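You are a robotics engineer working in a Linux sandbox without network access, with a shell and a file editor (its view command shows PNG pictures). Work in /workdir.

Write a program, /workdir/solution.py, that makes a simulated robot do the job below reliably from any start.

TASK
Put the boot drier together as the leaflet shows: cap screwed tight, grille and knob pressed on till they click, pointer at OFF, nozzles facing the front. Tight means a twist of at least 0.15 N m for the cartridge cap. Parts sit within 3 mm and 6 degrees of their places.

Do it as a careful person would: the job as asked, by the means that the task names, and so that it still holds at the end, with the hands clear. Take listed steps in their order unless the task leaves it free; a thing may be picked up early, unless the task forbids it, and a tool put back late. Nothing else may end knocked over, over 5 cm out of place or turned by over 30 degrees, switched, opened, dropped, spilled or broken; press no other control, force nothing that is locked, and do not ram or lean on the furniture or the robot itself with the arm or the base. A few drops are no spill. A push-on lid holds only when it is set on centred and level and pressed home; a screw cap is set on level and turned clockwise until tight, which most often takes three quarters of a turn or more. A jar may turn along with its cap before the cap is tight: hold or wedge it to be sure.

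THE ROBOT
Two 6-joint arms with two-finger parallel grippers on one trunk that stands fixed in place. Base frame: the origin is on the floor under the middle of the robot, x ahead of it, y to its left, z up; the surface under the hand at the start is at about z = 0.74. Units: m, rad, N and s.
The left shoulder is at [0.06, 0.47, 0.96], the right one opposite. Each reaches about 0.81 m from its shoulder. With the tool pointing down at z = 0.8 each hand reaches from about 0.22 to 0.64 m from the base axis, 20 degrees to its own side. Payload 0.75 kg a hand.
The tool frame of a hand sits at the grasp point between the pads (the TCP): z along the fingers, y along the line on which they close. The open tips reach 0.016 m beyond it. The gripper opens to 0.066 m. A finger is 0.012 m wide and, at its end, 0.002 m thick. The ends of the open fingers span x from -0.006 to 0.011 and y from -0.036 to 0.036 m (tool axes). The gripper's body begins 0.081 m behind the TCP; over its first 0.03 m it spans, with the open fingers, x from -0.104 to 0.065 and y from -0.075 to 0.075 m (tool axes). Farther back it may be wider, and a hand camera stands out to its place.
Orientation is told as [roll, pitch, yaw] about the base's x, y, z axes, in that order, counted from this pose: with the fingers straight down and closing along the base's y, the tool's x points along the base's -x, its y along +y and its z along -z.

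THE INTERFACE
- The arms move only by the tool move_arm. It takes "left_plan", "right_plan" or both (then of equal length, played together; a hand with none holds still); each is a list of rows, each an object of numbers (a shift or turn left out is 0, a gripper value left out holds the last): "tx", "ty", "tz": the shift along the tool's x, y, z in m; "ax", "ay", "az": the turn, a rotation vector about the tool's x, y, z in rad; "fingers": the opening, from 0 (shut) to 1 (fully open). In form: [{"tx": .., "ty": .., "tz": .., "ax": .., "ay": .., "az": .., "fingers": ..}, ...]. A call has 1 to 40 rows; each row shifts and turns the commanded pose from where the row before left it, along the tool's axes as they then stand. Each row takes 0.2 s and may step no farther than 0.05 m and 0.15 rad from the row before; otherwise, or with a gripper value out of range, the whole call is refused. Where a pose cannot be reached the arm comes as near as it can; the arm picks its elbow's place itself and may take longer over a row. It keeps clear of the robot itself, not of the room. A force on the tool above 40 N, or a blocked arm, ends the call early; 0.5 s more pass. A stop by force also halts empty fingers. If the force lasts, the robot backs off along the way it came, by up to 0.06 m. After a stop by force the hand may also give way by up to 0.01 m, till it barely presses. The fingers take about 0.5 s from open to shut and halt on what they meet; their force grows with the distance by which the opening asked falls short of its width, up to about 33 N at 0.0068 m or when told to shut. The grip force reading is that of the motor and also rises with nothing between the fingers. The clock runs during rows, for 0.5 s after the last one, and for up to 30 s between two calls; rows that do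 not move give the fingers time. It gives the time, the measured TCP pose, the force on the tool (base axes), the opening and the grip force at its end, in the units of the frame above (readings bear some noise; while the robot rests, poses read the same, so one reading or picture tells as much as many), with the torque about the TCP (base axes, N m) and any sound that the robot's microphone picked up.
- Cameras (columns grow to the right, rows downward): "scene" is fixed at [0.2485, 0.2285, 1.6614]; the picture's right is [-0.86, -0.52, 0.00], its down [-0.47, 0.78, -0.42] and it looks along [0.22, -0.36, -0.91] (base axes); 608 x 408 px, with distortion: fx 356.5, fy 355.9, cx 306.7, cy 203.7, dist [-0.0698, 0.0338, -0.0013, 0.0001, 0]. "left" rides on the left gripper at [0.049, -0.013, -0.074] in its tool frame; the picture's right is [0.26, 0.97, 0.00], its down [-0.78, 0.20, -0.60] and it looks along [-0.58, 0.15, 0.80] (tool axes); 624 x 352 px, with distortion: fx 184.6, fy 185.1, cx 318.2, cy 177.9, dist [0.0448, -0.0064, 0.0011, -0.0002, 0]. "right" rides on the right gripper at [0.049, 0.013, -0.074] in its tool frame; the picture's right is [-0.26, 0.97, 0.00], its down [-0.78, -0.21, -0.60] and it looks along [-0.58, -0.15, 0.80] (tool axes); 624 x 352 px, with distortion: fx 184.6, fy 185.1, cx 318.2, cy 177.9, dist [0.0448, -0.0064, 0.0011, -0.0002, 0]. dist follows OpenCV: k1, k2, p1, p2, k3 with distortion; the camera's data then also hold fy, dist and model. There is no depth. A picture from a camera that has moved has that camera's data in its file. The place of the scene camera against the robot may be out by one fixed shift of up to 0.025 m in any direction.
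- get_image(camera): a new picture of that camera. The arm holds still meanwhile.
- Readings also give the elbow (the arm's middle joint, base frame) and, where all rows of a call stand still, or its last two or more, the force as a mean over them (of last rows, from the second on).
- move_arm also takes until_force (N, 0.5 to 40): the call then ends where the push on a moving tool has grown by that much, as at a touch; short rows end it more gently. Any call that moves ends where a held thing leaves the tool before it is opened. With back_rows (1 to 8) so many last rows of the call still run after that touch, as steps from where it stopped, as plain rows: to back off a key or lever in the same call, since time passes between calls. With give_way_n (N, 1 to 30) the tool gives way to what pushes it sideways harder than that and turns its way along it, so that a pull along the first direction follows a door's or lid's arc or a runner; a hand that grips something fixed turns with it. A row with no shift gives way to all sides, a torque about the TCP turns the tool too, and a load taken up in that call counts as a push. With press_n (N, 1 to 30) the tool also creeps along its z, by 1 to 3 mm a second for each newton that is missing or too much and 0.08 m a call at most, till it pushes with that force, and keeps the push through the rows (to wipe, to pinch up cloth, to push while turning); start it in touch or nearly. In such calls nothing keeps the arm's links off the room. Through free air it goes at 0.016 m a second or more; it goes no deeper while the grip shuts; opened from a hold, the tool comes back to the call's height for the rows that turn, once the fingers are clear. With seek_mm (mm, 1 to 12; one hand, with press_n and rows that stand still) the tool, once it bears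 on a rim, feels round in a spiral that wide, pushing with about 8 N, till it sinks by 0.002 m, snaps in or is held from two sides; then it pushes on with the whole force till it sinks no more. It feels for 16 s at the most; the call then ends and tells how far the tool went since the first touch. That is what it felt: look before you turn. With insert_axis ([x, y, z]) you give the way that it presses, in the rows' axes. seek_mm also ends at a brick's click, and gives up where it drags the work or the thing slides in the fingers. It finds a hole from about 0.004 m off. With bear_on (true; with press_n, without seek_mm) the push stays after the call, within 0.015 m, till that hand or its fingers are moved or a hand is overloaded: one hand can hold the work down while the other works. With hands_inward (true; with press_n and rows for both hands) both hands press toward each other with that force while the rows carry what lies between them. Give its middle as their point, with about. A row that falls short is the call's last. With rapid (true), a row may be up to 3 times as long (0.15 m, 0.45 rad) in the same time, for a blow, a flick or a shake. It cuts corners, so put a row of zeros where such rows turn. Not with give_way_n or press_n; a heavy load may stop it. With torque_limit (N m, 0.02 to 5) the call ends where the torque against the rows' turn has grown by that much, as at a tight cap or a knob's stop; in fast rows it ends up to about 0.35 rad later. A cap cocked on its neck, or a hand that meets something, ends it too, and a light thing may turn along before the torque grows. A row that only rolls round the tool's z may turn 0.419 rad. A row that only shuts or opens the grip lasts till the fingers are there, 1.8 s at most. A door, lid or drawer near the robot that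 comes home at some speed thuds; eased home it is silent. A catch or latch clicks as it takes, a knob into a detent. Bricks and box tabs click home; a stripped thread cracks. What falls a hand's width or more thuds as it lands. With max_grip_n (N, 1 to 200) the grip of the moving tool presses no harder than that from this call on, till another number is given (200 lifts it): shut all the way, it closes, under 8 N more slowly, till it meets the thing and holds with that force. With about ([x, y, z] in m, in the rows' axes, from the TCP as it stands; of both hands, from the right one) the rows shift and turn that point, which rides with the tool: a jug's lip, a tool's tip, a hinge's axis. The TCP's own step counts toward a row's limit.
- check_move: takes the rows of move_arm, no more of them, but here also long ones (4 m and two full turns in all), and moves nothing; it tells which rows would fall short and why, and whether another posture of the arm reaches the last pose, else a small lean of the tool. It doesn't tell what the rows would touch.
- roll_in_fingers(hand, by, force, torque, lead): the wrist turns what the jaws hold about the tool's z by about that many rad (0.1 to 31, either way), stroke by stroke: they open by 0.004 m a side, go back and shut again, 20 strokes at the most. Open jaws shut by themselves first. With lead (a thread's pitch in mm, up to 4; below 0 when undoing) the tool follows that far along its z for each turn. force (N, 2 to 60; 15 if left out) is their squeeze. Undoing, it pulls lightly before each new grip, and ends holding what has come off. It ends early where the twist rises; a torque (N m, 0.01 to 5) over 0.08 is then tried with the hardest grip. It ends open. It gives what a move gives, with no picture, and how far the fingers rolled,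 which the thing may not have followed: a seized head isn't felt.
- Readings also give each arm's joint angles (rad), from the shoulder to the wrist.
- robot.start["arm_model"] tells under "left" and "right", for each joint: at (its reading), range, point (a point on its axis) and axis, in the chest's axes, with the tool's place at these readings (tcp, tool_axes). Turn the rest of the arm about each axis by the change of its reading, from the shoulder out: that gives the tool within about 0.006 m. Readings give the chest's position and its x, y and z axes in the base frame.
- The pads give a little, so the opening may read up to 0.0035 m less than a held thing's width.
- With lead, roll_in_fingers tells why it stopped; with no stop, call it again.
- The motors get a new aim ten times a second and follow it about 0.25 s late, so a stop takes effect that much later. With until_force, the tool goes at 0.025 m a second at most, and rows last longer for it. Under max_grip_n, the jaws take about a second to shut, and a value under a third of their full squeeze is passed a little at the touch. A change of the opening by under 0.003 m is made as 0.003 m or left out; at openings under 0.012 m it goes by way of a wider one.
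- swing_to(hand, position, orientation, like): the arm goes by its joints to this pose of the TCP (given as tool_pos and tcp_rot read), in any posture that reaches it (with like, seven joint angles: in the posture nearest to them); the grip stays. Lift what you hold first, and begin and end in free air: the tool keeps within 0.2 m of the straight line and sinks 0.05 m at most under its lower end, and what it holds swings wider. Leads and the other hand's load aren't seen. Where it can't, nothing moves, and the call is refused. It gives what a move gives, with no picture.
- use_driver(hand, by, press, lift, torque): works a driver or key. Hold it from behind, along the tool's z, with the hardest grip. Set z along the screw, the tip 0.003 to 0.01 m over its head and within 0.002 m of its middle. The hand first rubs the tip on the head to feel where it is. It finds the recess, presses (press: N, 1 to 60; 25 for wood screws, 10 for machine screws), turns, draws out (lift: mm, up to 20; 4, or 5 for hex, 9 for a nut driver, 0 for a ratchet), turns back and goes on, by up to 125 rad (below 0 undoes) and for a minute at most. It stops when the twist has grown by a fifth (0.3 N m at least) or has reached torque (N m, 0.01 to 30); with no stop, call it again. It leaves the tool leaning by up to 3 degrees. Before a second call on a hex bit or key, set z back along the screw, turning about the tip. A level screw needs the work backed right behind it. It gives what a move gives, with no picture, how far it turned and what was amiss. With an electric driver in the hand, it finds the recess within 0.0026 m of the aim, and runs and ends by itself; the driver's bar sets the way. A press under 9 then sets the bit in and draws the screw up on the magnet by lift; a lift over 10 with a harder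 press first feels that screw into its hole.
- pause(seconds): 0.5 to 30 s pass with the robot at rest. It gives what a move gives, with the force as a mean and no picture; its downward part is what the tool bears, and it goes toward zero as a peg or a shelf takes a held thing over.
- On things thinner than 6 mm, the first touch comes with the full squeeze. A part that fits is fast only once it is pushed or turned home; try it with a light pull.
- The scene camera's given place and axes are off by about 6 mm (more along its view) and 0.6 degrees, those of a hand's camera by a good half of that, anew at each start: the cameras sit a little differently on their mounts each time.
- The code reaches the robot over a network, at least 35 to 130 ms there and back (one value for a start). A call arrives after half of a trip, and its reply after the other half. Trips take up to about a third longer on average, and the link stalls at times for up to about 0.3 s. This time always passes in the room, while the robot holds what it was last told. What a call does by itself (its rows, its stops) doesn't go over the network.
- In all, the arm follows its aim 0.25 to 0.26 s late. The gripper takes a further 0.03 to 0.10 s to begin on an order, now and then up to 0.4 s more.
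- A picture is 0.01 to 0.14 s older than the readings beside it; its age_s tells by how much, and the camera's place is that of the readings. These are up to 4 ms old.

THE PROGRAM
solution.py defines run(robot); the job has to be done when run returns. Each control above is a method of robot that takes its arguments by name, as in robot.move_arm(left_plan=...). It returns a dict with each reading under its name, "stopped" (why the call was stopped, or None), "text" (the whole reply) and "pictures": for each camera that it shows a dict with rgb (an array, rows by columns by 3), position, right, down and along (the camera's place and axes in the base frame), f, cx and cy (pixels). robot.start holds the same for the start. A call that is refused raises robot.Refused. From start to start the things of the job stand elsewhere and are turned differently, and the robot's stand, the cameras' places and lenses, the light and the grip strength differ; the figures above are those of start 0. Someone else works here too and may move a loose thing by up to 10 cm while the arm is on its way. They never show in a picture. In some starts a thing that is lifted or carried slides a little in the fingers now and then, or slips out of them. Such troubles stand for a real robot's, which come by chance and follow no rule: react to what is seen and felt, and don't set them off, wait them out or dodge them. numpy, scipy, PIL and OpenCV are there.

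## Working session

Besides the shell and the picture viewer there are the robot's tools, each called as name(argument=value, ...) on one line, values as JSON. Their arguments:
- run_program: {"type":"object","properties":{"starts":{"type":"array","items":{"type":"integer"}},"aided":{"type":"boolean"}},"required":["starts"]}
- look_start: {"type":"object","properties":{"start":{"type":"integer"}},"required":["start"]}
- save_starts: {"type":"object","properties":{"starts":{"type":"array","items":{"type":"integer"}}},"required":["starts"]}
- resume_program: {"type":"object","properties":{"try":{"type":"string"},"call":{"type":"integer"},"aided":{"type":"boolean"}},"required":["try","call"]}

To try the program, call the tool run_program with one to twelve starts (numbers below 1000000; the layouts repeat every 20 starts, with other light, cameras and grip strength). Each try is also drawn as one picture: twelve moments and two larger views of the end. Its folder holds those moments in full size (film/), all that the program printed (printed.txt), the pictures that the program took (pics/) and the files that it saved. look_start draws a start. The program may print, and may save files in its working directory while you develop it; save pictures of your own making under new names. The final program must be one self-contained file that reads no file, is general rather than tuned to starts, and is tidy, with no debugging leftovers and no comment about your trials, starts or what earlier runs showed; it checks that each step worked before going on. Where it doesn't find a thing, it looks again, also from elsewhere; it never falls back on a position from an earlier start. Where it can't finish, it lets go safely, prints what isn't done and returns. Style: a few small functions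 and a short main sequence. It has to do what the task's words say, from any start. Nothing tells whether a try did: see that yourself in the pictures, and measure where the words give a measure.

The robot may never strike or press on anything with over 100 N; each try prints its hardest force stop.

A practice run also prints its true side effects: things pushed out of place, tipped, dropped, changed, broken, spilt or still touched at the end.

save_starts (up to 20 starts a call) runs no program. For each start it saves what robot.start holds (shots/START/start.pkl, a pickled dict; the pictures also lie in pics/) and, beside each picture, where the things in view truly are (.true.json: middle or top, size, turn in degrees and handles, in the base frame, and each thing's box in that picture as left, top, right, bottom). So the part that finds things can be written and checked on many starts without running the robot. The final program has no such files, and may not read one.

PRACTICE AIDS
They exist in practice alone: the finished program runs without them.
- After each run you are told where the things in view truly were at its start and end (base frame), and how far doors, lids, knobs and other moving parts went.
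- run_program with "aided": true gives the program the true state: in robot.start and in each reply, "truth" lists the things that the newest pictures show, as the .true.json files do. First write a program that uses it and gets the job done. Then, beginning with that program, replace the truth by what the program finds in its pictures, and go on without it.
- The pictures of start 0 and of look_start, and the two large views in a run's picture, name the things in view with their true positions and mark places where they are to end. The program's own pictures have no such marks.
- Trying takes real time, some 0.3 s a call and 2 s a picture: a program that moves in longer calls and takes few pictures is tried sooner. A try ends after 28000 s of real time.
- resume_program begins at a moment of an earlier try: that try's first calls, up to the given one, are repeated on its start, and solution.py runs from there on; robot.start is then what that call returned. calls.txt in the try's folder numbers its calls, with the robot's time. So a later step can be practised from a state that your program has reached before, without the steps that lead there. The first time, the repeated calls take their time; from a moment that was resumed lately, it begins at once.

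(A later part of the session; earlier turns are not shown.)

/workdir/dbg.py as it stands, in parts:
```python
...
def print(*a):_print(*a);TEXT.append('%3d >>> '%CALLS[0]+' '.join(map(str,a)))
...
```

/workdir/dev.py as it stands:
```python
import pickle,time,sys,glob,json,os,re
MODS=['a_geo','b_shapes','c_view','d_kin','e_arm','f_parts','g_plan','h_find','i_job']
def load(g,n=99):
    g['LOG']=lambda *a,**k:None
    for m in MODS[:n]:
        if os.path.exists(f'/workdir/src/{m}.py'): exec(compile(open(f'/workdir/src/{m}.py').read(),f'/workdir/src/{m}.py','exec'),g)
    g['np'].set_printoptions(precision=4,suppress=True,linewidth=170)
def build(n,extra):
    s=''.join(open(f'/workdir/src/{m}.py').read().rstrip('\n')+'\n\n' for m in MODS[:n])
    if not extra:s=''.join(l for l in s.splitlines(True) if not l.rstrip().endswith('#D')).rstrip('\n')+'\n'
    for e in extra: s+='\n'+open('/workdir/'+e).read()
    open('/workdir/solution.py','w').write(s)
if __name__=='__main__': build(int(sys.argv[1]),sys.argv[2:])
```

```bash
cd /workdir; cat src/f_parts* src/e_arm*
```

```text
# ---------------------------------------------------------------- the parts and their places (mm)

ROUND = 24  # turns at which a round part is tried


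def lying(shape, R):
    """The pose in which a shape, turned by R, lies on the bench with its middle over the origin."""
    points = shape.triangles.reshape(-1, 3) @ R.T
    return pose(-np.r_[(points.min(0) + points.max(0))[:2] / 2, points[:, 2].min()], R)


def upright(T):
    return T[2, 2] > 0.9


class Part:
    """A part: its looks, its place on the drier, how it can be held, and where it is now.

    place is x, y and the height of its foot; it meets its neighbour depth above that. It looks
    the same at so many turns. A grip is: the direction in which the jaws close (degrees from the
    part's y), the width there, the fingertips' place (to the side, ahead, up), and its cost.
    falls are the ways it can tip over: about which axis, and by how many degrees.
    """

    def __init__(self, name, shape, size, place, depth, turns, grips, falls, fastening=None):
        self.name, self.shape, self.turns, self.grips = name, shape, turns, grips
        self.size, self.place, self.depth = np.array(size) * MM, pose(np.array(place) * MM), depth * MM
        self.rests = [np.eye(4)] + [lying(shape, rot(axis, angle * DEG)) for axis, angle in falls]
        self.fastening, self.pose, self.lost_at = fastening, None, None
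        self.fitted, self.amiss, self.failed = False, False, []  # amiss: fast on the drier, but not right
        steps = [np.linspace(-s / 2, s / 2, int(s / 0.02) + 2) for s in self.size]
        self.corners = lattice(*steps) + UP * self.size[2] / 2

    def yaws(self, rest):
        """The turns, some 6 mm apart at its ends, at which the part looks different when it rests so."""
        reach = max(np.abs(apply(rest, self.corners)[:, :2]).max(), 28 * MM)
        return np.arange(0, 2 * np.pi / (self.turns if abs(rest[2, 2]) > 0.9 else 1), 6 * MM / reach)

    def middle(self, T):
        return apply(T, UP * self.size[2] / 2)

    def lose(self):
        self.pose, self.lost_at, self.fitted = None, self.pose[:3, 3], False


def across(angle, width, height, aside=0, cost=0):
    """Grips whose fingertips are up to aside from the part's middle."""
    return [(angle, width, (x, 0, height), cost) for x in np.unique(np.linspace(-aside, aside, 5))]


def all_round(width, *place):
    return [(angle, width, place, 0) for angle in range(0, 180, 360 // ROUND)]


def parts_in_order():
    duct_grips = across(0, 27.5, 140) + across(90, 41.6, 140)
    for height, cost in ((110, 0), (75, 2), (40, 3), (14, 4)):
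        duct_grips += across(0, 36, height, cost=cost) + across(90, 50, height, cost=cost)
    nozzle_grips = (across(90, 49.5, 12) + across(90, 46.5, 36, cost=1.5) + across(90, 44.5, 51, cost=2.5)
                    + across(0, 35, 19, cost=3))
    flat_falls, duct_falls = [(1, 90), (0, 180)], list(itertools.product((0, 1), range(30, 136, 15)))
    return [
        Part("filter", FILTER, (56, 42, 20), (0, 40.1, 50), 10, 2,
             across(0, 42, 14, 12) + across(90, 56, 14, 10, cost=1), flat_falls),
        Part("grille", GRILLE, (65, 51, 15), (0, 40.1, 60.3), 7, 2, across(0, 51, 8, 15), flat_falls, "click"),
        Part("cartridge", CARTRIDGE, (25, 25, 50), (*NECK, 30), 40, ROUND,
             all_round(25, 0, 0, 44) + across(90, 25, 30), [(0, 90), (0, 180)]),
        Part("cap", CAP, (42, 42, 27), (*NECK, 60.5), 9.5, ROUND, all_round(42, -2, 0, 17),
             [(0, 90), (0, 180)], "screw"),
        Part("drip catcher", CATCHER, (100, 50, 18), (0, -40, 53.5), 6.5, 2, across(0, 50, 13, 25), flat_falls),
        Part("knob", KNOB, (32, 32, 20), (*SHAFT, 61), 9, 1, all_round(31.5, 0, 0, 10),
             [(0, -97), (0, 180)], "click"),
        *[Part("air duct", DUCT, (50, 36, 159), (x, 40.1, 34), 26, 2, duct_grips, duct_falls) for x in (-80, 80)],
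        Part("brace", BRACE, (214, 40, 14), (0, 40.1, 159), 34, 2,
             across(0, 21.5, 7, 30) + [(90, 5, (0, end, 7), 2) for end in (104.4, -104.4)], []),
        *[Part("shoe nozzle", NOZZLE, (50, 44, 69), (x, 40.1, 172), 21, 1, nozzle_grips,
               [(0, 84), (0, -95), (1, 95), (1, -95)]) for x in (-80, 80)]]


def block(T, size, foot=(0, 0, 0)):
    """A box of that size, standing on the point foot of the frame T."""
    return inv(T @ pose(np.add(foot, UP * size[2] / 2))), np.divide(size, 2)


def boxes(*blocks):
    return tuple(map(np.array, zip(*blocks)))


class Scene:
    """Where everything is believed to be."""

    def __init__(self):
        self.drier, self.leaflet, self.stand = np.eye(4), flat(0, 0.13), flat(0, -0.2)
        self.parts, self.front, self.sides = parts_in_order(), np.inf, (-0.33, 0.35)

    def mark_area(self):
        """Trusts the bench to reach as far as the foremost thing, and to be free a little beside the outermost."""
        feet = np.concatenate([apply(part.pose, part.corners) for part in self.others()] + [[[0, -0.08, 0]]])
        self.front = min(self.front, apply(inv(self.stand), feet)[:, 1].min())
        self.sides = min(self.sides[0], feet[:, 0].min() - 25 * MM), max(self.sides[1], feet[:, 0].max() + 25 * MM)

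    def behind_front(self, points):
        return apply(inv(self.stand), points)[:, 1] - self.front

    def others(self, *without):
        return [part for part in self.parts if part.pose is not None and part not in without]

    def lost(self):
        return [part for part in self.parts if part.lost_at is not None]

    def loose(self, *without):
        return [part for part in self.others(*without) if not (part.fitted or part.amiss)]

    def blocks(self, *without):
        """Boxes to keep clear of. Beside the work area, unknown things are allowed for."""
        here, leaning, (left, right) = np.eye(4), pose(R=rot(0, -20 * DEG)), self.sides
        found = [block(here, (3, 3, 1), (0, 0, -1)), block(self.stand, (3, 1, 0.07), (0, -0.5, 0)),
                 block(here, (2, 3, 0.03), (left - 1, 0, 0)), block(here, (2, 3, 0.13), (left - 1.07, 0, 0)),
                 block(here, (2, 3, 0.025), (right + 1, 0, 0)), block(here, (3, 1, 0.5), (0, 0.86, 0)),
                 block(flat(0.72, 0.25) @ leaning, (1, 0.1, 0.305), (0, 0.05, 0)),
                 block(self.leaflet @ leaning, (0.42, 0.1, 0.305), (0, 0.05, 0)),
                 block(self.drier, (0.27, 0.16, TOP)),
                 block(self.drier, (0.028, 0.028, 0.07), np.r_[NECK, 0] * MM),
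                 block(self.drier, (0.006, 0.006, 0.07), np.r_[SHAFT, 0] * MM)]
        found += [block(part.pose, part.size) for part in self.others(*without)]
        found += [block(flat(*part.lost_at[:2]), part.size + [0.22, 0.22, min(part.lost_at[2], TOP)])
                  for part in self.lost() if part not in without]
        return boxes(*found)

    def assembly(self):
        """The shape of the drier with all that is on it so far."""
        return Shape(BASE.piece(np.eye(4)), *[part.shape.piece(part.place) for part in self.parts if part.fitted])

    def elbow_room(self, places, *without):
        """How far each place on the bench is from the drier, the leaflet and the other parts."""
        found = [block(self.drier, (0.27, 0.16, 1)), block(self.leaflet, (0.42, 0.3, 1), (0, 0.15, 0)),
                 block(self.stand, (3, 1, 1), (0, -0.5, 0))]
        found += [block(part.pose, part.size) for part in self.others(*without)]
        return np.min([norm(np.maximum(np.abs(apply(frame, places)) - half, 0)) for frame, half in found], 0)

    def ground(self, places):
        """The height of the bench, the deck or the part that is under each place."""
        things = [(self.drier, np.array([0.27, 0.16, TOP]))] + [(part.pose, part.size) for part in self.others()]
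        return np.max([(np.abs(apply(inv(T), places)) < size / 2)[:, :2].all(1) * upright(T) * (T[2, 3] + size[2])
                       for T, size in things], 0)

    def screens(self, *without, fitted=True):
        """Triangles that may hide things from a camera; with or without the drier and what is on it."""
        return np.concatenate([apply(self.drier, DECK) if fitted else NO_TRIANGLES] + [
            apply(part.pose, part.shape.triangles) for part in self.others(*without) if fitted or not part.fitted])

    def move_drier(self, T):
        self.drier = T
        for part in self.parts:
            part.pose = T @ part.place if part.fitted else part.pose


DECK = Shape(skin([oblong(268, 158, 0, 12), oblong(268, 158, 59, 12)], [RIDGE] * 2)).triangles

# ---------------------------------------------------------------- an arm

BENCH = 0.74
WIDE = 66 * MM  # the jaws' full opening
DOWN = np.diag([-1.0, 1.0, -1.0])
PLAY = np.array([5, 31, 13, 5, 6.5, 6]) * 1e-3  # how far each joint's aim can move before friction yields


def upheld(q):
    """The aim that holds the arm at q against its own weight."""
    return q - [0, 0.024 * np.sin(q[1] + CRANK) + 0.008, 0.005, 0, 0, 0]


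def camera_pose(picture):
    axes = np.array([picture["right"], picture["down"], picture["along"]]).T
    return pose(picture["position"], Rotation.from_matrix(axes).as_matrix())


class Arm:
    """One arm: its calibration, its hand camera, and moves that make up for the joints' friction."""

    def __init__(self, robot, hand):
        start = robot.start
        self.robot, self.hand, self.side = robot, hand, 1 if hand == "left" else -1
        self.shoulder = pose(np.add(start["arm_model"][hand]["point"][1], start["chest position"]))
        self.part, self.grip, self.held, self.wood = None, None, None, np.zeros(2)
        self.clicked, self.thud = False, False
        self.note(start)
        self.aim, self.way = self.q, np.zeros(6)
        self.mount, self.offsets, self.tweak = raised(self.shoulder, -BENCH), np.zeros(6), np.eye(4)
        self.eye = inv(self.shoulder @ forward(self.q)) @ camera_pose(start["pictures"][hand])
        self.locate_eye(start["pictures"][hand])

    def note(self, reply):
        R = Rotation.from_euler("xyz", reply[self.hand + "_tcp_rot"]).as_matrix() @ DOWN
        self.q = inverse(inv(self.shoulder) @ pose(reply[self.hand + "_tool_pos"], R))
        self.opening, self.reply = reply[self.hand + "_opening"], reply
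        self.clicked |= any(sound in str(reply.get("heard")) for sound in ("snap", "click"))
        self.thud |= "thud" in str(reply.get("heard"))

    def tool(self, q=None):
        return self.mount @ forward((self.q if q is None else q) + self.offsets) @ self.tweak

    def joints(self, T):
        return inverse(inv(self.mount) @ T @ inv(self.tweak)) - self.offsets

    def picture(self):
        return self.robot.get_image(camera=self.hand)["pictures"][self.hand]

    def view(self, picture, q=None):
        return View(picture, self.tool(q) @ self.eye, apply(inv(self.eye), finger_hulls(self.opening)), self.wood)

    def look(self):
        return self.view(self.picture())

    def locate_eye(self, picture):
        """Finds where the camera really sits on the hand, from the fingers in its picture."""
        view, marks, told = View(picture, np.eye(4)), finger_marks(self.opening), inv(self.eye)
        shifts = lattice(span(12 * MM, MM), span(12 * MM, MM), span(27 * MM, 1.5 * MM))
        fit = best_fit(view, marks, likely_poses([view], marks, [told], shifts, blur=1.0),
                       [4 * MM, 4 * MM, 8 * MM] + [0.3 * DEG] * 3, expected=told, pivot=self.eye)
        if fit.score > 0.6:
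            self.eye = inv(fit.pose)

    def calibrate(self, sightings):
        """Fits the arm's errors to sightings of the drier: (joint angles, camera pose, weight)."""
        spread = np.array([0.04] * 6 + [1, 1, 0.006, 0.008, 0.008, 1] + [0.0015] * 3 + [0.004] * 3)
        level = flat(*self.mount[:2, 3], yaw_of(self.mount), self.shoulder[2, 3] - BENCH)
        noise = np.diag([0.4 * MM] * 3 + [0.0015] * 3) ** 2
        roots = [np.linalg.cholesky(np.linalg.inv(np.linalg.inv(w + np.eye(6)) + noise)).T for _, _, w in sightings]

        def misfit(x):
            self.offsets, self.mount, self.tweak = x[:6], level @ twist(x[6:12]), twist(x[12:])
            return np.concatenate([x / spread] + [root @ untwist(self.tool(q) @ self.eye @ inv(camera))
                                                  for (q, camera, _), root in zip(sightings, roots)])
        misfit(least_squares(misfit, np.zeros(18), loss="soft_l1", f_scale=2, x_scale=spread.clip(0, 0.05)).x)

    def send(self, rows, **options):
        """Plays the rows; tells why they were stopped, if they were."""
        for k in range(0, len(rows), 40):
            try:
                self.note(self.robot.move_arm(**{self.hand + "_plan": rows[k:k + 40]}, **options))
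            except self.robot.Refused as refusal:
                raise Trouble("a move was refused: " + str(refusal))
            if self.reply["stopped"] or "out of reach" in self.reply["text"]:
                return self.reply["stopped"] or "out of reach"

    def follow(self, path, step=35 * MM, touching=False, **options):
        """Goes through the joint angles of the path, each joint's aim leading by its play.

        Unless it may be touching something, it reckons the aims anew from where the joints come to rest.
        """
        aims, q, lead = [self.aim], self.q, self.aim - upheld(self.q)
        for goal in path:
            moves = np.abs(goal - q) > 0.8e-3
            self.way = np.where(moves, np.sign(goal - q), self.way)
            lead = np.where(moves, self.way * PLAY / 2, lead)
            if np.abs(upheld(q) + lead - aims[-1]).max() > 3e-3:
                aims += between(aims[-1], upheld(q) + lead, 35 * MM, 0.12)
            before, q = q, np.where(moves, goal, q)
            aims += between(aims[-1], upheld(q) + lead, step, min(0.12, 6 * step))
        stopped = self.send(rows_through([forward(aim) for aim in aims + aims[-1:]]), **options)
        LOG('      arrive', (self.tool()[:3, 3] - self.tool(q)[:3, 3]) * 1000) if step > 0.02 else 0  #D
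        if stopped or np.abs(q - self.q).max() > 0.08:
            self.lost_aim()
            return stopped
        share = np.where(np.abs(self.q - before) < 0.8e-3, 0.35, 0.5)  # less for a joint that stuck
        self.aim = np.where(moves & (not touching), upheld(self.q) + self.way * PLAY * share, aims[-1])

    def lost_aim(self):
        """Reckons the aim anew after the robot has changed it by itself."""
        self.aim = self.q if "now the measured one" in self.reply["text"] else upheld(self.q) + self.way * PLAY / 2

    def line(self, T, step=8 * MM, **options):
        """Moves the tool straight to T."""
        here = self.tool()
        x = untwist(inv(here) @ T)
        parts = int(norm(x[:3]) / max(step, 8 * MM)) + 1
        return self.follow([self.joints(here @ twist(x * (k + 1) / parts)) for k in range(parts)], step, **options)

    def nudge(self, T):
        """A small move to T, with the joints' aims leading as they did before."""
        path = between(self.q, self.joints(T), 8 * MM, 0.05)
        path, self.aim = [self.q] + path + path[-1:], self.aim + path[-1] - self.q
        self.send(rows_through([forward(q) for q in path]))

    def miss(self, T, point=np.zeros(3)):
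        """How far a point that rides with the tool is from where it would be with the tool at T."""
        return apply(self.tool(), point) - apply(T, point)

    def settle(self, T, back, within, point=np.zeros(3)):
        """Comes to T; while it misses by more than within (sideways, up), it comes again from back."""
        stopped = self.line(T, 5 * MM)
        for _ in range(4):
            miss = self.miss(T, point)
            LOG('    settle', miss * 1000)  #D
            if stopped or norm(miss[:2]) < within[0] and abs(miss[2]) < within[1]:
                break
            stopped = self.follow([self.joints(back), self.joints(T)], 6 * MM)
        return stopped

    def push(self, force, rows=3, **options):
        """Lets the robot press straight down with that force."""
        self.send([{"tz": 0.0}] * rows, press_n=force, insert_axis=(-self.tool()[2, :3]).tolist(), **options)
        self.lost_aim()

    def roll(self, angle, torque):
        """Turns the wrist till the twist grows by torque; gives how far it went, and whether the twist stopped it."""
        before, count = self.q[5], int(abs(angle) / 0.085) + 1
        stopped = self.send([{"az": angle / count}] * count + [{"tz": 0.0}], torque_limit=torque)
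        self.aim, self.way[5] = self.aim + np.eye(6)[5] * angle, np.sign(angle)
        if stopped:
            self.lost_aim()
        LOG('   stroke %.2f' % (self.q[5] - before), self.tool()[:3, 3] * 1000, self.reply[self.hand + '_torque'], self.reply[self.hand + '_wrist_force'], '%.1f' % (self.opening / MM))  #D
        return self.q[5] - before, "torque" in str(stopped)

    def jaws(self, opening):
        self.send([{"fingers": float(np.clip(opening / WIDE, 0, 1))}, {"tz": 0.0}])

    def holds(self, grip):
        return -4.5 * MM < self.opening - grip.width < 3 * MM
```

```bash
cd /workdir; ls runs/048_start328 runs/048_start328/film; wc -l runs/048_start328/calls.txt; awk '{print}' runs/048_start328/calls.txt | cut -c1-170 | sed -n '1,6p'; grep -n -i "stop\|thud\|sound" runs/048_start328/calls.txt | cut -c1-220 | head -40
```

```text
runs/048_start328:
calls.txt
film
film.png
pics
printed.txt
solution.py

runs/048_start328/film:
00_0s.png
01_52s.png
02_127s.png
03_204s.png
04_318s.png
05_530s.png
06_942s.png
07_1163s.png
08_1457s.png
09_1809s.png
10_2230s.png
11_2624s.png
1050 runs/048_start328/calls.txt
1 5.7 s move_arm
2 8.4 s move_arm
3 11.8 s move_arm
4 11.8 s get_image
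5 15.8 s move_arm
6 15.8 s get_image
```

View /workdir/runs/048_start328/film/08_1457s.png

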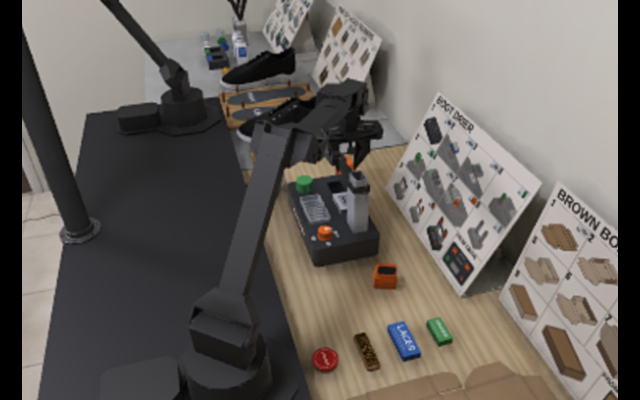

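```bash
cd /workdir; cat t70.py; cat t66.py; awk '$2>1100 && $2<1900' runs/048_start328/calls.txt | awk '{printf "%s:%s:%s ", $1, $2, substr($4,1,1)}'; echo; ls runs/048_start328/pics | sed -n '1,10p'
```

```text
from dev import *
load(globals(),9)
from PIL import Image
def offline(run,call):
    S=pickle.load(open(f'runs/{run}/snap.pkl','rb'));call=max(k for k in S if k<=call);S=S[call]
    arms=[]
    for s in S['arms']:
        a=object.__new__(Arm);a.__dict__.update(s);a.part=None;a.grip=None;arms.append(a)
    scene=Scene();scene.__dict__.update(S['scene'])
    for p,d in zip(scene.parts,S['parts']):p.__dict__.update(d)
    return arms,scene
def pic(run,n):
    d=json.load(open(f'runs/{run}/pics/{n}.json'));d['rgb']=np.array(Image.open(f'runs/{run}/pics/{n}.png').convert('RGB'));return d
if __name__=='__main__':
    LOG=lambda *a,**k:print(*a)
    arms,scene=offline('044_start312',255);a=arms[1]
    print('sides',scene.sides,'front',scene.front,'leaflet',scene.leaflet[:2,3],yaw_of(scene.leaflet)/DEG,'stand',scene.stand[:2,3],yaw_of(scene.stand)/DEG)
    for p in scene.parts:print(p.name,p.fitted,p.pose[:3,3])
    T0=pose([0.3397,-0.2447,1.0689],DOWN)
    told=pose([0.049,0.013,-0.074],Rotation.from_matrix(np.array([[-0.26,0.97,0],[-0.78,-0.21,-0.6],[-0.58,-0.15,0.8]]).T).as_matrix())
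    told[:3,:3]=Rotation.from_matrix(a.eye[:3,:3]).as_matrix()
    views=[]
    for n in('329_right','332_right','335_right'):
        P=pic('043_start312',n);q=inverse(inv(a.shoulder)@camera_pose(P)@inv(told));a.opening=WIDE
        views.append(a.view(P,q))
    part=[p for p in scene.parts if p.name=='air duct' and not p.fitted][0]
    part.lose();part.lost_at=np.array([0.28,0.13,0.05])
    find_missing(views,scene)
    print(part.pose,part.middle(part.pose))
    pickle.dump(part.pose,open('p312.pkl','wb'))
from dev import *
load(globals(),9)
# RUN:picno ... draws the model edges on the picture
out=[]
for a in sys.argv[1:]:
    run,k=a.split(':');P=pickle.load(open(f'runs/{run}/log.pkl','rb'))[int(k)]
    v=View(P['pic'],P['cam'],P['fingers']);part=[p for p in parts_in_order() if p.name==P['name']][0]
    im=cv2.resize(np.asarray(P['pic']['rgb']),None,fx=2,fy=2,interpolation=cv2.INTER_CUBIC)
    pts,_=v.edge_points(part.shape,P['T'])
    uv=v.pixels(apply(P['T'],pts))*2+0.5
    for u in uv: cv2.circle(im,tuple(map(int,np.rint(u))),1,(0,255,255),-1)
    c=np.clip(uv.mean(0),[310,200],[1248-310,704-200]).astype(int)
    im=im[c[1]-200:c[1]+200,c[0]-310:c[0]+310].copy()
    cv2.putText(im,a,(4,16),0,0.5,(255,255,0));out.append(im)
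if len(out)%2:out.append(out[0]*0)
cv2.imwrite('v/a.png',np.vstack([np.hstack(out[i:i+2]) for i in range(0,len(out),2)])[...,::-1])
495:1102.0:m 496:1104.0:m 497:1105.9:m 498:1107.5:m 499:1126.2:m 500:1126.2:g 501:1128.4:m 502:1129.5:m 503:1132.3:m 504:1132.3:g 505:1144.3:m 506:1149.1:m 507:1149.1:g 508:1151.5:m 509:1151.5:g 510:1153.9:m 511:1154.0:g 512:1156.2:m 513:1156.3:g 514:1159.1:m 515:1160.2:m 516:1162.8:m 517:1174.5:m 518:1175.9:m 519:1175.9:g 520:1178.3:m 521:1178.4:g 522:1180.1:m 523:1181.1:m 524:1183.5:m 525:1193.2:m 526:1195.7:m 527:1195.8:g 528:1198.0:m 529:1198.0:g 530:1200.1:m 531:1200.2:g 532:1202.1:m 533:1202.1:g 534:1204.7:m 535:1205.8:m 536:1207.6:m 537:1210.3:m 538:1217.0:m 539:1218.3:m 540:1218.3:g 541:1221.7:m 542:1222.7:m 543:1222.7:g 544:1228.5:m 545:1229.5:m 546:1229.5:g 547:1261.4:m 548:1266.4:m 549:1267.4:m 550:1267.4:g 551:1270.8:m 552:1271.8:m 553:1271.8:g 554:1277.6:m 555:1278.6:m 556:1278.6:g 557:1313.6:m 558:1316.4:m 559:1317.3:m 560:1317.4:g 561:1320.8:m 562:1321.7:m 563:1321.8:g 564:1327.6:m 565:1328.5:m 566:1328.5:g 567:1360.1:m 568:1364.1:m 569:1364.1:g 570:1366.5:m 571:1366.5:g 572:1368.7:m 573:1368.8:g 574:1370.7:m 575:1370.7:g 576:1373.4:m 577:1374.6:m 578:1376.2:m 579:1381.2:m 580:1381.2:g 581:1383.8:m 582:1385.2:m 583:1386.3:m 584:1389.1:m 585:1389.1:g 586:1391.7:m 587:1395.4:m 588:1395.5:g 589:1397.7:m 590:1397.8:g 591:1399.8:m 592:1399.9:g 593:1402.0:m 594:1402.0:g 595:1404.1:m 596:1405.2:m 597:1407.0:m 598:1412.4:m 599:1412.4:g 600:1415.1:m 601:1415.1:g 602:1418.3:m 603:1420.2:m 604:1422.4:m 605:1424.1:m 606:1426.3:m 607:1427.8:m 608:1430.4:m 609:1431.8:m 610:1432.7:m 611:1435.9:m 612:1435.9:g 613:1439.3:m 614:1439.4:g 615:1441.9:m 616:1448.3:m 617:1448.3:g 618:1450.8:m 619:1450.8:g 620:1452.6:m 621:1452.7:g 622:1454.7:m 623:1454.8:g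 624:1456.8:m 625:1458.8:m 626:1460.9:m 627:1462.9:m 628:1464.0:m 629:1466.8:m 630:1468.1:m 631:1468.2:g 632:1471.2:m 633:1471.2:g 634:1475.4:m 635:1477.4:m 636:1480.2:m 637:1481.5:m 638:1482.7:m 639:1485.5:m 640:1485.5:g 641:1488.7:m 642:1488.8:g 643:1491.4:m 644:1492.6:m 645:1492.6:g 646:1494.9:m 647:1494.9:g 648:1497.0:m 649:1497.0:g 650:1499.1:m 651:1499.1:g 652:1501.8:m 653:1503.0:m 654:1505.3:m 655:1506.5:m 656:1506.5:g 657:1509.3:m 658:1509.4:g 659:1512.3:m 660:1514.2:m 661:1516.2:m 662:1518.2:m 663:1520.3:m 664:1521.9:m 665:1524.4:m 666:1525.8:m 667:1527.3:m 668:1530.1:m 669:1530.1:g 670:1538.0:m 671:1538.9:m 672:1543.3:m 673:1543.3:g 674:1545.4:m 675:1545.5:g 676:1547.2:m 677:1547.2:g 678:1549.1:m 679:1549.1:g 680:1551.2:m 681:1552.8:m 682:1554.6:m 683:1562.7:m 684:1562.7:g 685:1565.8:m 686:1565.8:g 687:1569.0:m 688:1571.0:m 689:1577.4:m 690:1577.4:g 691:1582.8:m 692:1582.8:g 693:1586.4:m 694:1588.2:m 695:1590.1:m 696:1592.3:m 697:1594.4:m 698:1596.7:m 699:1598.4:m 700:1599.8:m 701:1601.3:m 702:1604.1:m 703:1604.1:g 704:1607.5:m 705:1607.6:g 706:1612.2:m 707:1618.6:m 708:1618.6:g 709:1620.2:m 710:1621.1:m 711:1621.2:g 712:1625.4:m 713:1629.8:m 714:1631.0:m 715:1631.0:g 716:1635.3:m 717:1639.1:m 718:1640.0:m 719:1640.0:g 720:1662.5:m 721:1663.5:m 722:1663.5:g 723:1668.3:m 724:1673.1:m 725:1674.1:m 726:1674.1:g 727:1680.8:m 728:1681.7:m 729:1681.7:g 730:1715.7:m 731:1716.6:m 732:1720.8:m 733:1720.8:g 734:1722.8:m 735:1722.8:g 736:1724.7:m 737:1724.7:g 738:1726.6:m 739:1726.6:g 740:1729.2:m 741:1730.3:m 742:1731.9:m 743:1738.4:m 744:1738.5:g 745:1741.2:m 746:1743.2:m 747:1744.5:m 748:1746.3:m 749:1749.1:m 750:1749.1:g 751:1752.2:m 752:1754.2:m 753:1754.3:g 754:1757.7:m 755:1758.6:m 756:1758.7:g 757:1764.5:m 758:1765.4:m 759:1765.5:g 760:1773.7:m 761:1774.6:m 762:1779.0:m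 763:1779.0:g 764:1780.9:m 765:1780.9:g 766:1782.8:m 767:1782.8:g 768:1784.8:m 769:1784.9:g 770:1787.2:m 771:1788.9:m 772:1790.4:m 773:1799.5:m 774:1802.7:m 775:1802.7:g 776:1805.8:m 777:1805.8:g 778:1809.4:m 779:1811.2:m 780:1823.0:m 781:1823.1:g 782:1826.3:m 783:1827.5:m 784:1830.8:m 785:1830.9:g 786:1834.3:m 787:1834.3:g 788:1838.2:m 789:1844.6:m 790:1844.7:g 791:1847.0:m 792:1847.9:m 793:1847.9:g 794:1852.3:m 795:1853.3:m 796:1853.3:g 797:1859.5:m 798:1860.5:m 799:1860.5:g 800:1887.4:m 801:1892.2:m 802:1893.1:m 803:1893.1:g 804:1898.0:m 
000_left.json
000_left.png
000_right.json
000_right.png
000_scene.json
000_scene.png
006_left.json
006_left.png
008_left.json
008_left.png
```

```bash
cd /workdir; cat > t81.py <<'E'
import sys,cv2,numpy as np,glob,os
run=sys.argv[1];a,b,step=map(int,sys.argv[2:5])
fs=[f for f in sorted(glob.glob(f'runs/{run}/pics/*.png'),key=lambda f:int(os.path.basename(f).split('_')[0])) if a<=int(os.path.basename(f).split('_')[0])<=b][::step]
out=[]
for f in fs:
    im=cv2.resize(cv2.imread(f),(416,235),interpolation=cv2.INTER_AREA);cv2.putText(im,os.path.basename(f)[:-4],(4,16),0,0.5,(0,255,255),2);out.append(im)
while len(out)%4:out.append(out[0]*0)
cv2.imwrite('v/m.png',np.vstack([np.hstack(out[i:i+4]) for i in range(0,len(out),4)]));print(len(fs))
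E
python3 t81.py 048_start328 330 470 2; awk '$1>300 && $1<500' runs/048_start328/calls.txt | awk '{printf "%s:%d%s ", $1, $2, substr($4,1,1)}'
```

```text
21
301:686m 302:689m 303:689g 304:705m 305:709m 306:709g 307:711m 308:712m 309:712g 310:716m 311:717m 312:717g 313:722m 314:723m 315:723g 316:735m 317:736m 318:736g 319:739m 320:740m 321:740g 322:747m 323:748m 324:748g 325:763m 326:770m 327:770g 328:772m 329:772g 330:774m 331:774g 332:776m 333:776g 334:778m 335:779m 336:781m 337:790m 338:791m 339:791g 340:794m 341:794g 342:797m 343:798m 344:800m 345:802m 346:804m 347:804g 348:836m 349:839m 350:839g 351:841m 352:841g 353:843m 354:843g 355:845m 356:845g 357:847m 358:849m 359:851m 360:852m 361:852g 362:855m 363:856m 364:856g 365:862m 366:863m 367:863g 368:894m 369:903m 370:904m 371:904g 372:906m 373:906g 374:908m 375:908g 376:910m 377:910g 378:912m 379:913m 380:915m 381:921m 382:921g 383:924m 384:925m 385:927m 386:928m 387:931m 388:931g 389:933m 390:936m 391:936g 392:938m 393:938g 394:940m 395:940g 396:942m 397:942g 398:944m 399:945m 400:947m 401:955m 402:955g 403:957m 404:958g 405:960m 406:962m 407:964m 408:966m 409:967m 410:967g 411:970m 412:971m 413:971g 414:974m 415:975m 416:976m 417:979m 418:982m 419:982g 420:985m 421:985g 422:987m 423:992m 424:993g 425:995m 426:995g 427:996m 428:997g 429:999m 430:999g 431:1001m 432:1002m 433:1004m 434:1005m 435:1005g 436:1007m 437:1007g 438:1010m 439:1012m 440:1012g 441:1015m 442:1016m 443:1016g 444:1019m 445:1020m 446:1022m 447:1025m 448:1025g 449:1030m 450:1032m 451:1032g 452:1034m 453:1034g 454:1036m 455:1036g 456:1038m 457:1038g 458:1041m 459:1042m 460:1044m 461:1047m 462:1047g 463:1050m 464:1050g 465:1052m 466:1054m 467:1056m 468:1058m 469:1060m 470:1062m 471:1064m 472:1066m 473:1067m 474:1070m 475:1070g 476:1073m 477:1075m 478:1075g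 479:1077m 480:1077g 481:1079m 482:1079g 483:1081m 484:1081g 485:1084m 486:1086m 487:1087m 488:1089m 489:1093m 490:1093g 491:1095m 492:1095g 493:1098m 494:1100m 495:1102m 496:1104m 497:1105m 498:1107m 499:1126m 
```

View /workdir/v/m.png

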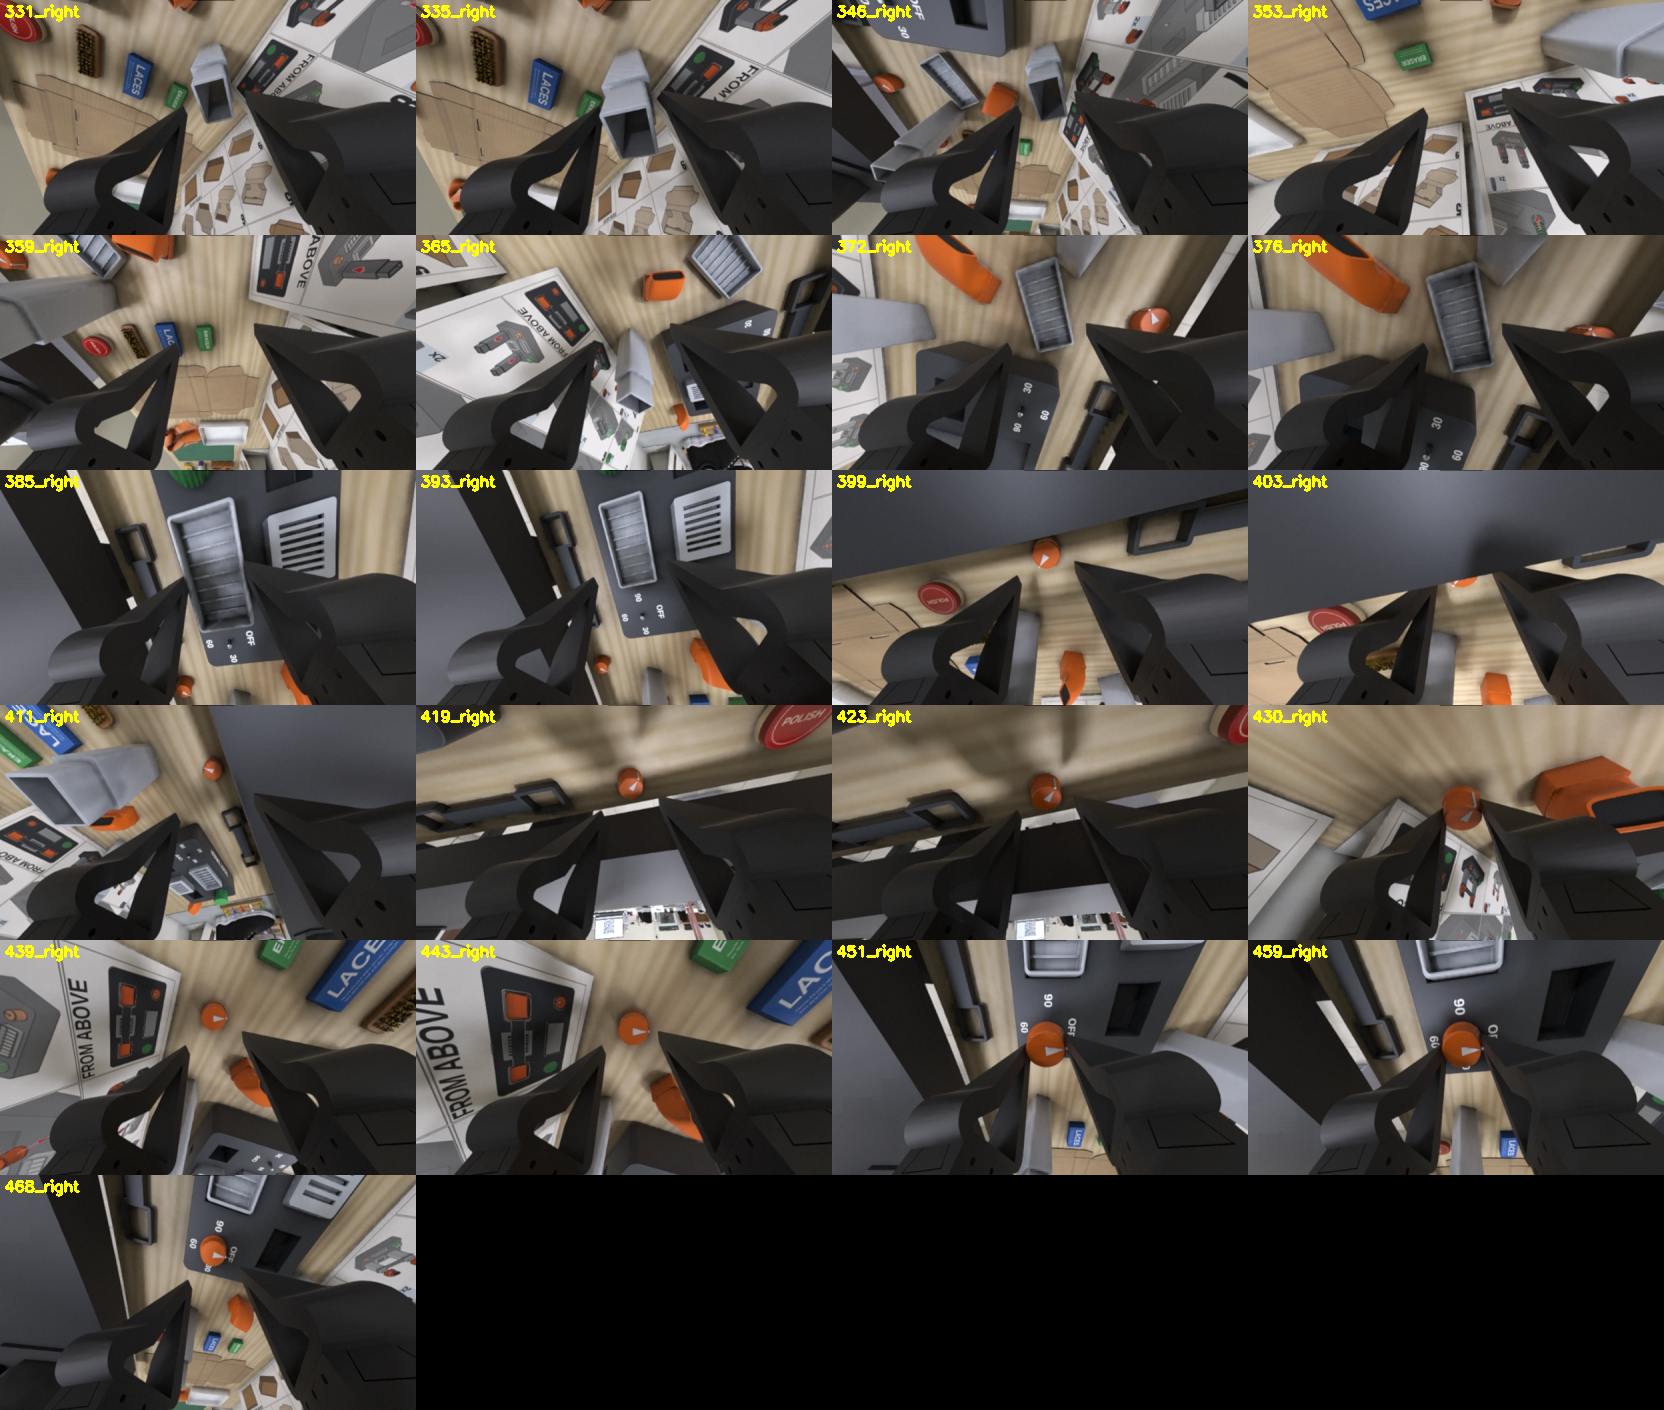

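```bash
cd /workdir; python3 t81.py 048_start328 495 640 2
```

```text
20
```

View /workdir/v/m.png

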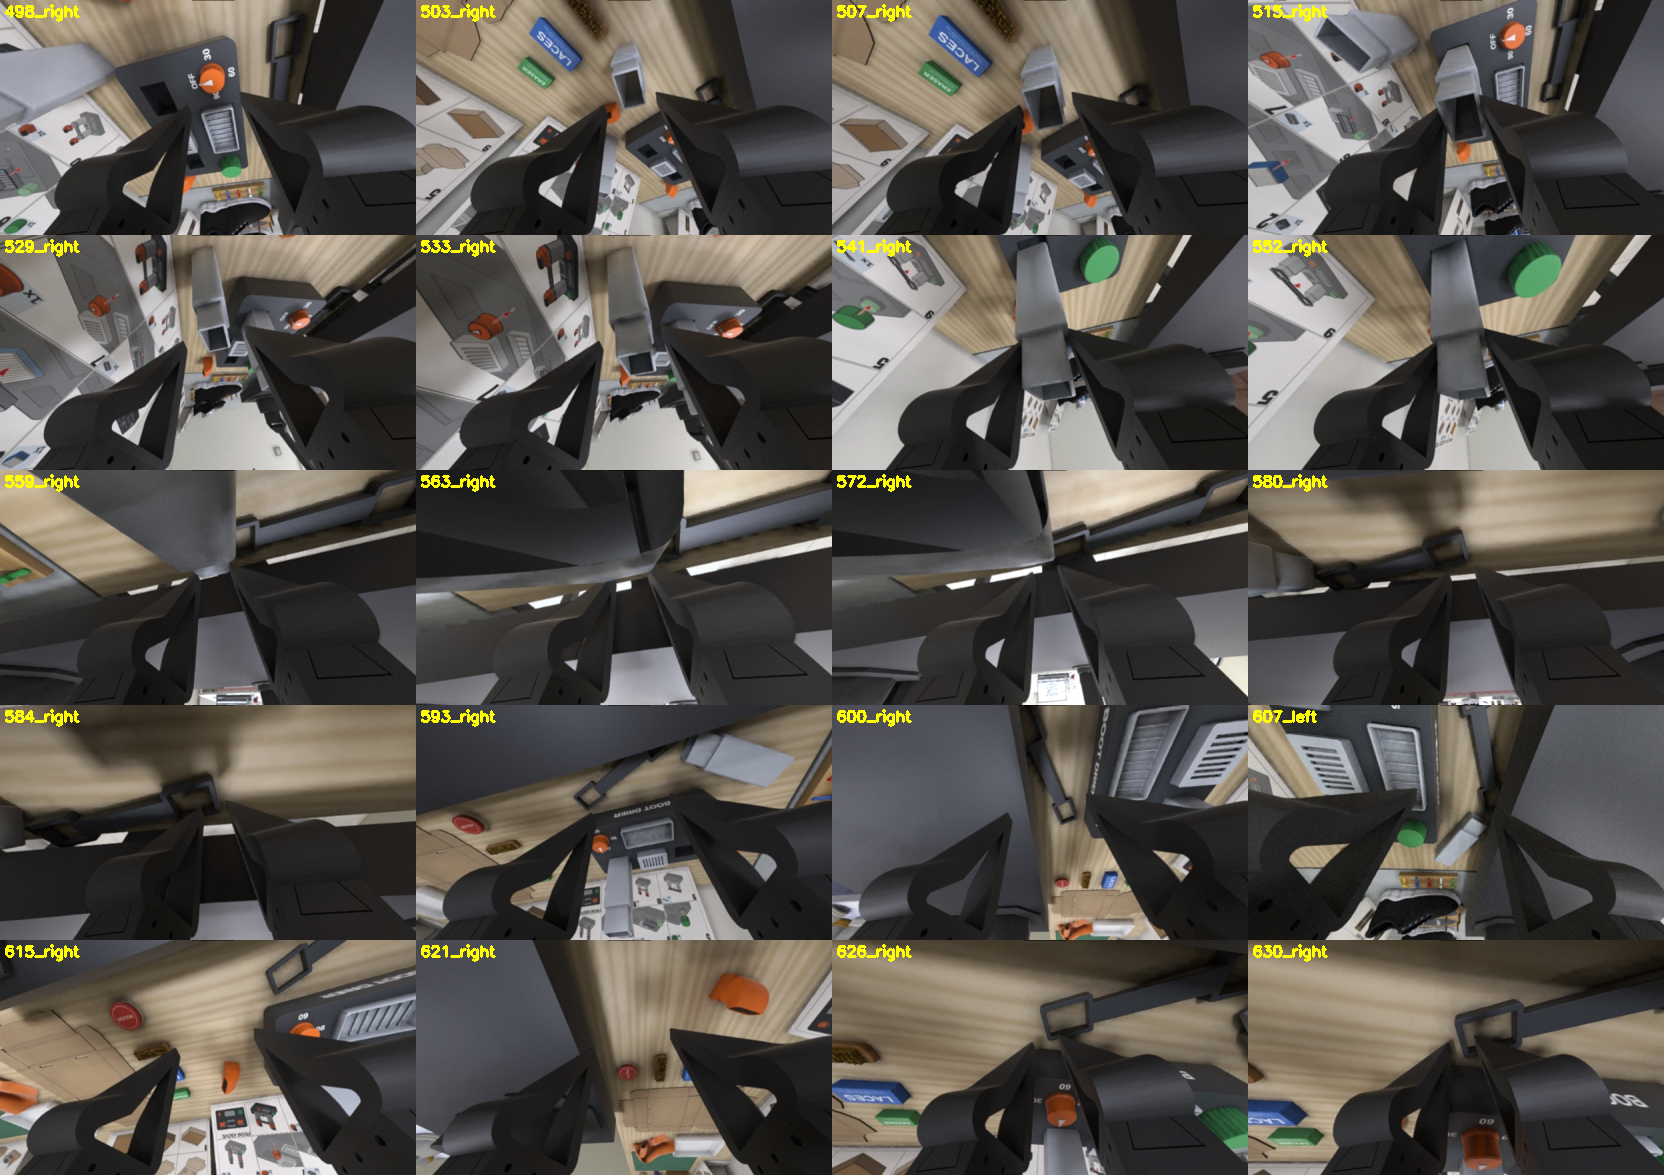

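```bash
cd /workdir; cat > t82.py <<'E'
import sys,cv2,numpy as np,glob,os,json
run=sys.argv[1];a,b=map(int,sys.argv[2:4])
fs=[f for f in sorted(glob.glob(f'runs/{run}/pics/*.png'),key=lambda f:int(os.path.basename(f).split('_')[0])) if a<=int(os.path.basename(f).split('_')[0])<=b]
out=[]
for f in fs:
    im=cv2.imread(f);im=cv2.resize(im,(624,352));cv2.putText(im,os.path.basename(f)[:-4],(4,16),0,0.5,(0,255,255),2);out.append(im)
    d=json.load(open(f[:-3]+'json'));print(os.path.basename(f),np.round(d['position'],4),np.round(d['along'],2),np.round(d['right'],2))
while len(out)%3:out.append(out[0]*0)
cv2.imwrite('v/m.png',np.vstack([np.hstack(out[i:i+3]) for i in range(0,len(out),3)]));print(len(fs))
E
python3 t82.py 048_start328 533 574
```

```text
533_right.png [ 0.5311 -0.2642  0.9468] [-0.19  0.86 -0.48] [-0.98 -0.16  0.11]
535_right.png [ 0.5257 -0.2583  0.9307] [-0.2   0.85 -0.48] [-0.98 -0.16  0.11]
541_right.png [ 0.3977 -0.0347  1.0052] [ 0.12  0.85 -0.51] [-0.97  0.22  0.13]
543_right.png [ 0.3981 -0.0344  0.9929] [ 0.11  0.85 -0.51] [-0.97  0.2   0.13]
552_right.png [ 0.3963 -0.0282  0.9545] [ 0.15  0.86 -0.5 ] [-0.96  0.24  0.12]
556_right.png [ 0.3962 -0.0513  0.9913] [ 0.14  0.83 -0.53] [-0.96  0.25  0.14]
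559_right.png [0.282  0.0299 0.9052] [-0.72  0.18 -0.68] [-0.26 -0.97  0.02]
561_right.png [0.2775 0.0299 0.8791] [-0.71  0.17 -0.68] [-0.26 -0.96  0.04]
563_right.png [0.268  0.0322 0.8672] [-0.71  0.16 -0.68] [-0.25 -0.97  0.04]
565_right.png [0.2628 0.0365 0.8597] [-0.71  0.18 -0.68] [-0.26 -0.97  0.02]
572_right.png [0.2877 0.0357 0.8923] [-0.8   0.12 -0.59] [-0.19 -0.98  0.06]
574_right.png [0.2703 0.0385 0.8705] [-0.8   0.05 -0.59] [-0.12 -0.99  0.07]
12
```

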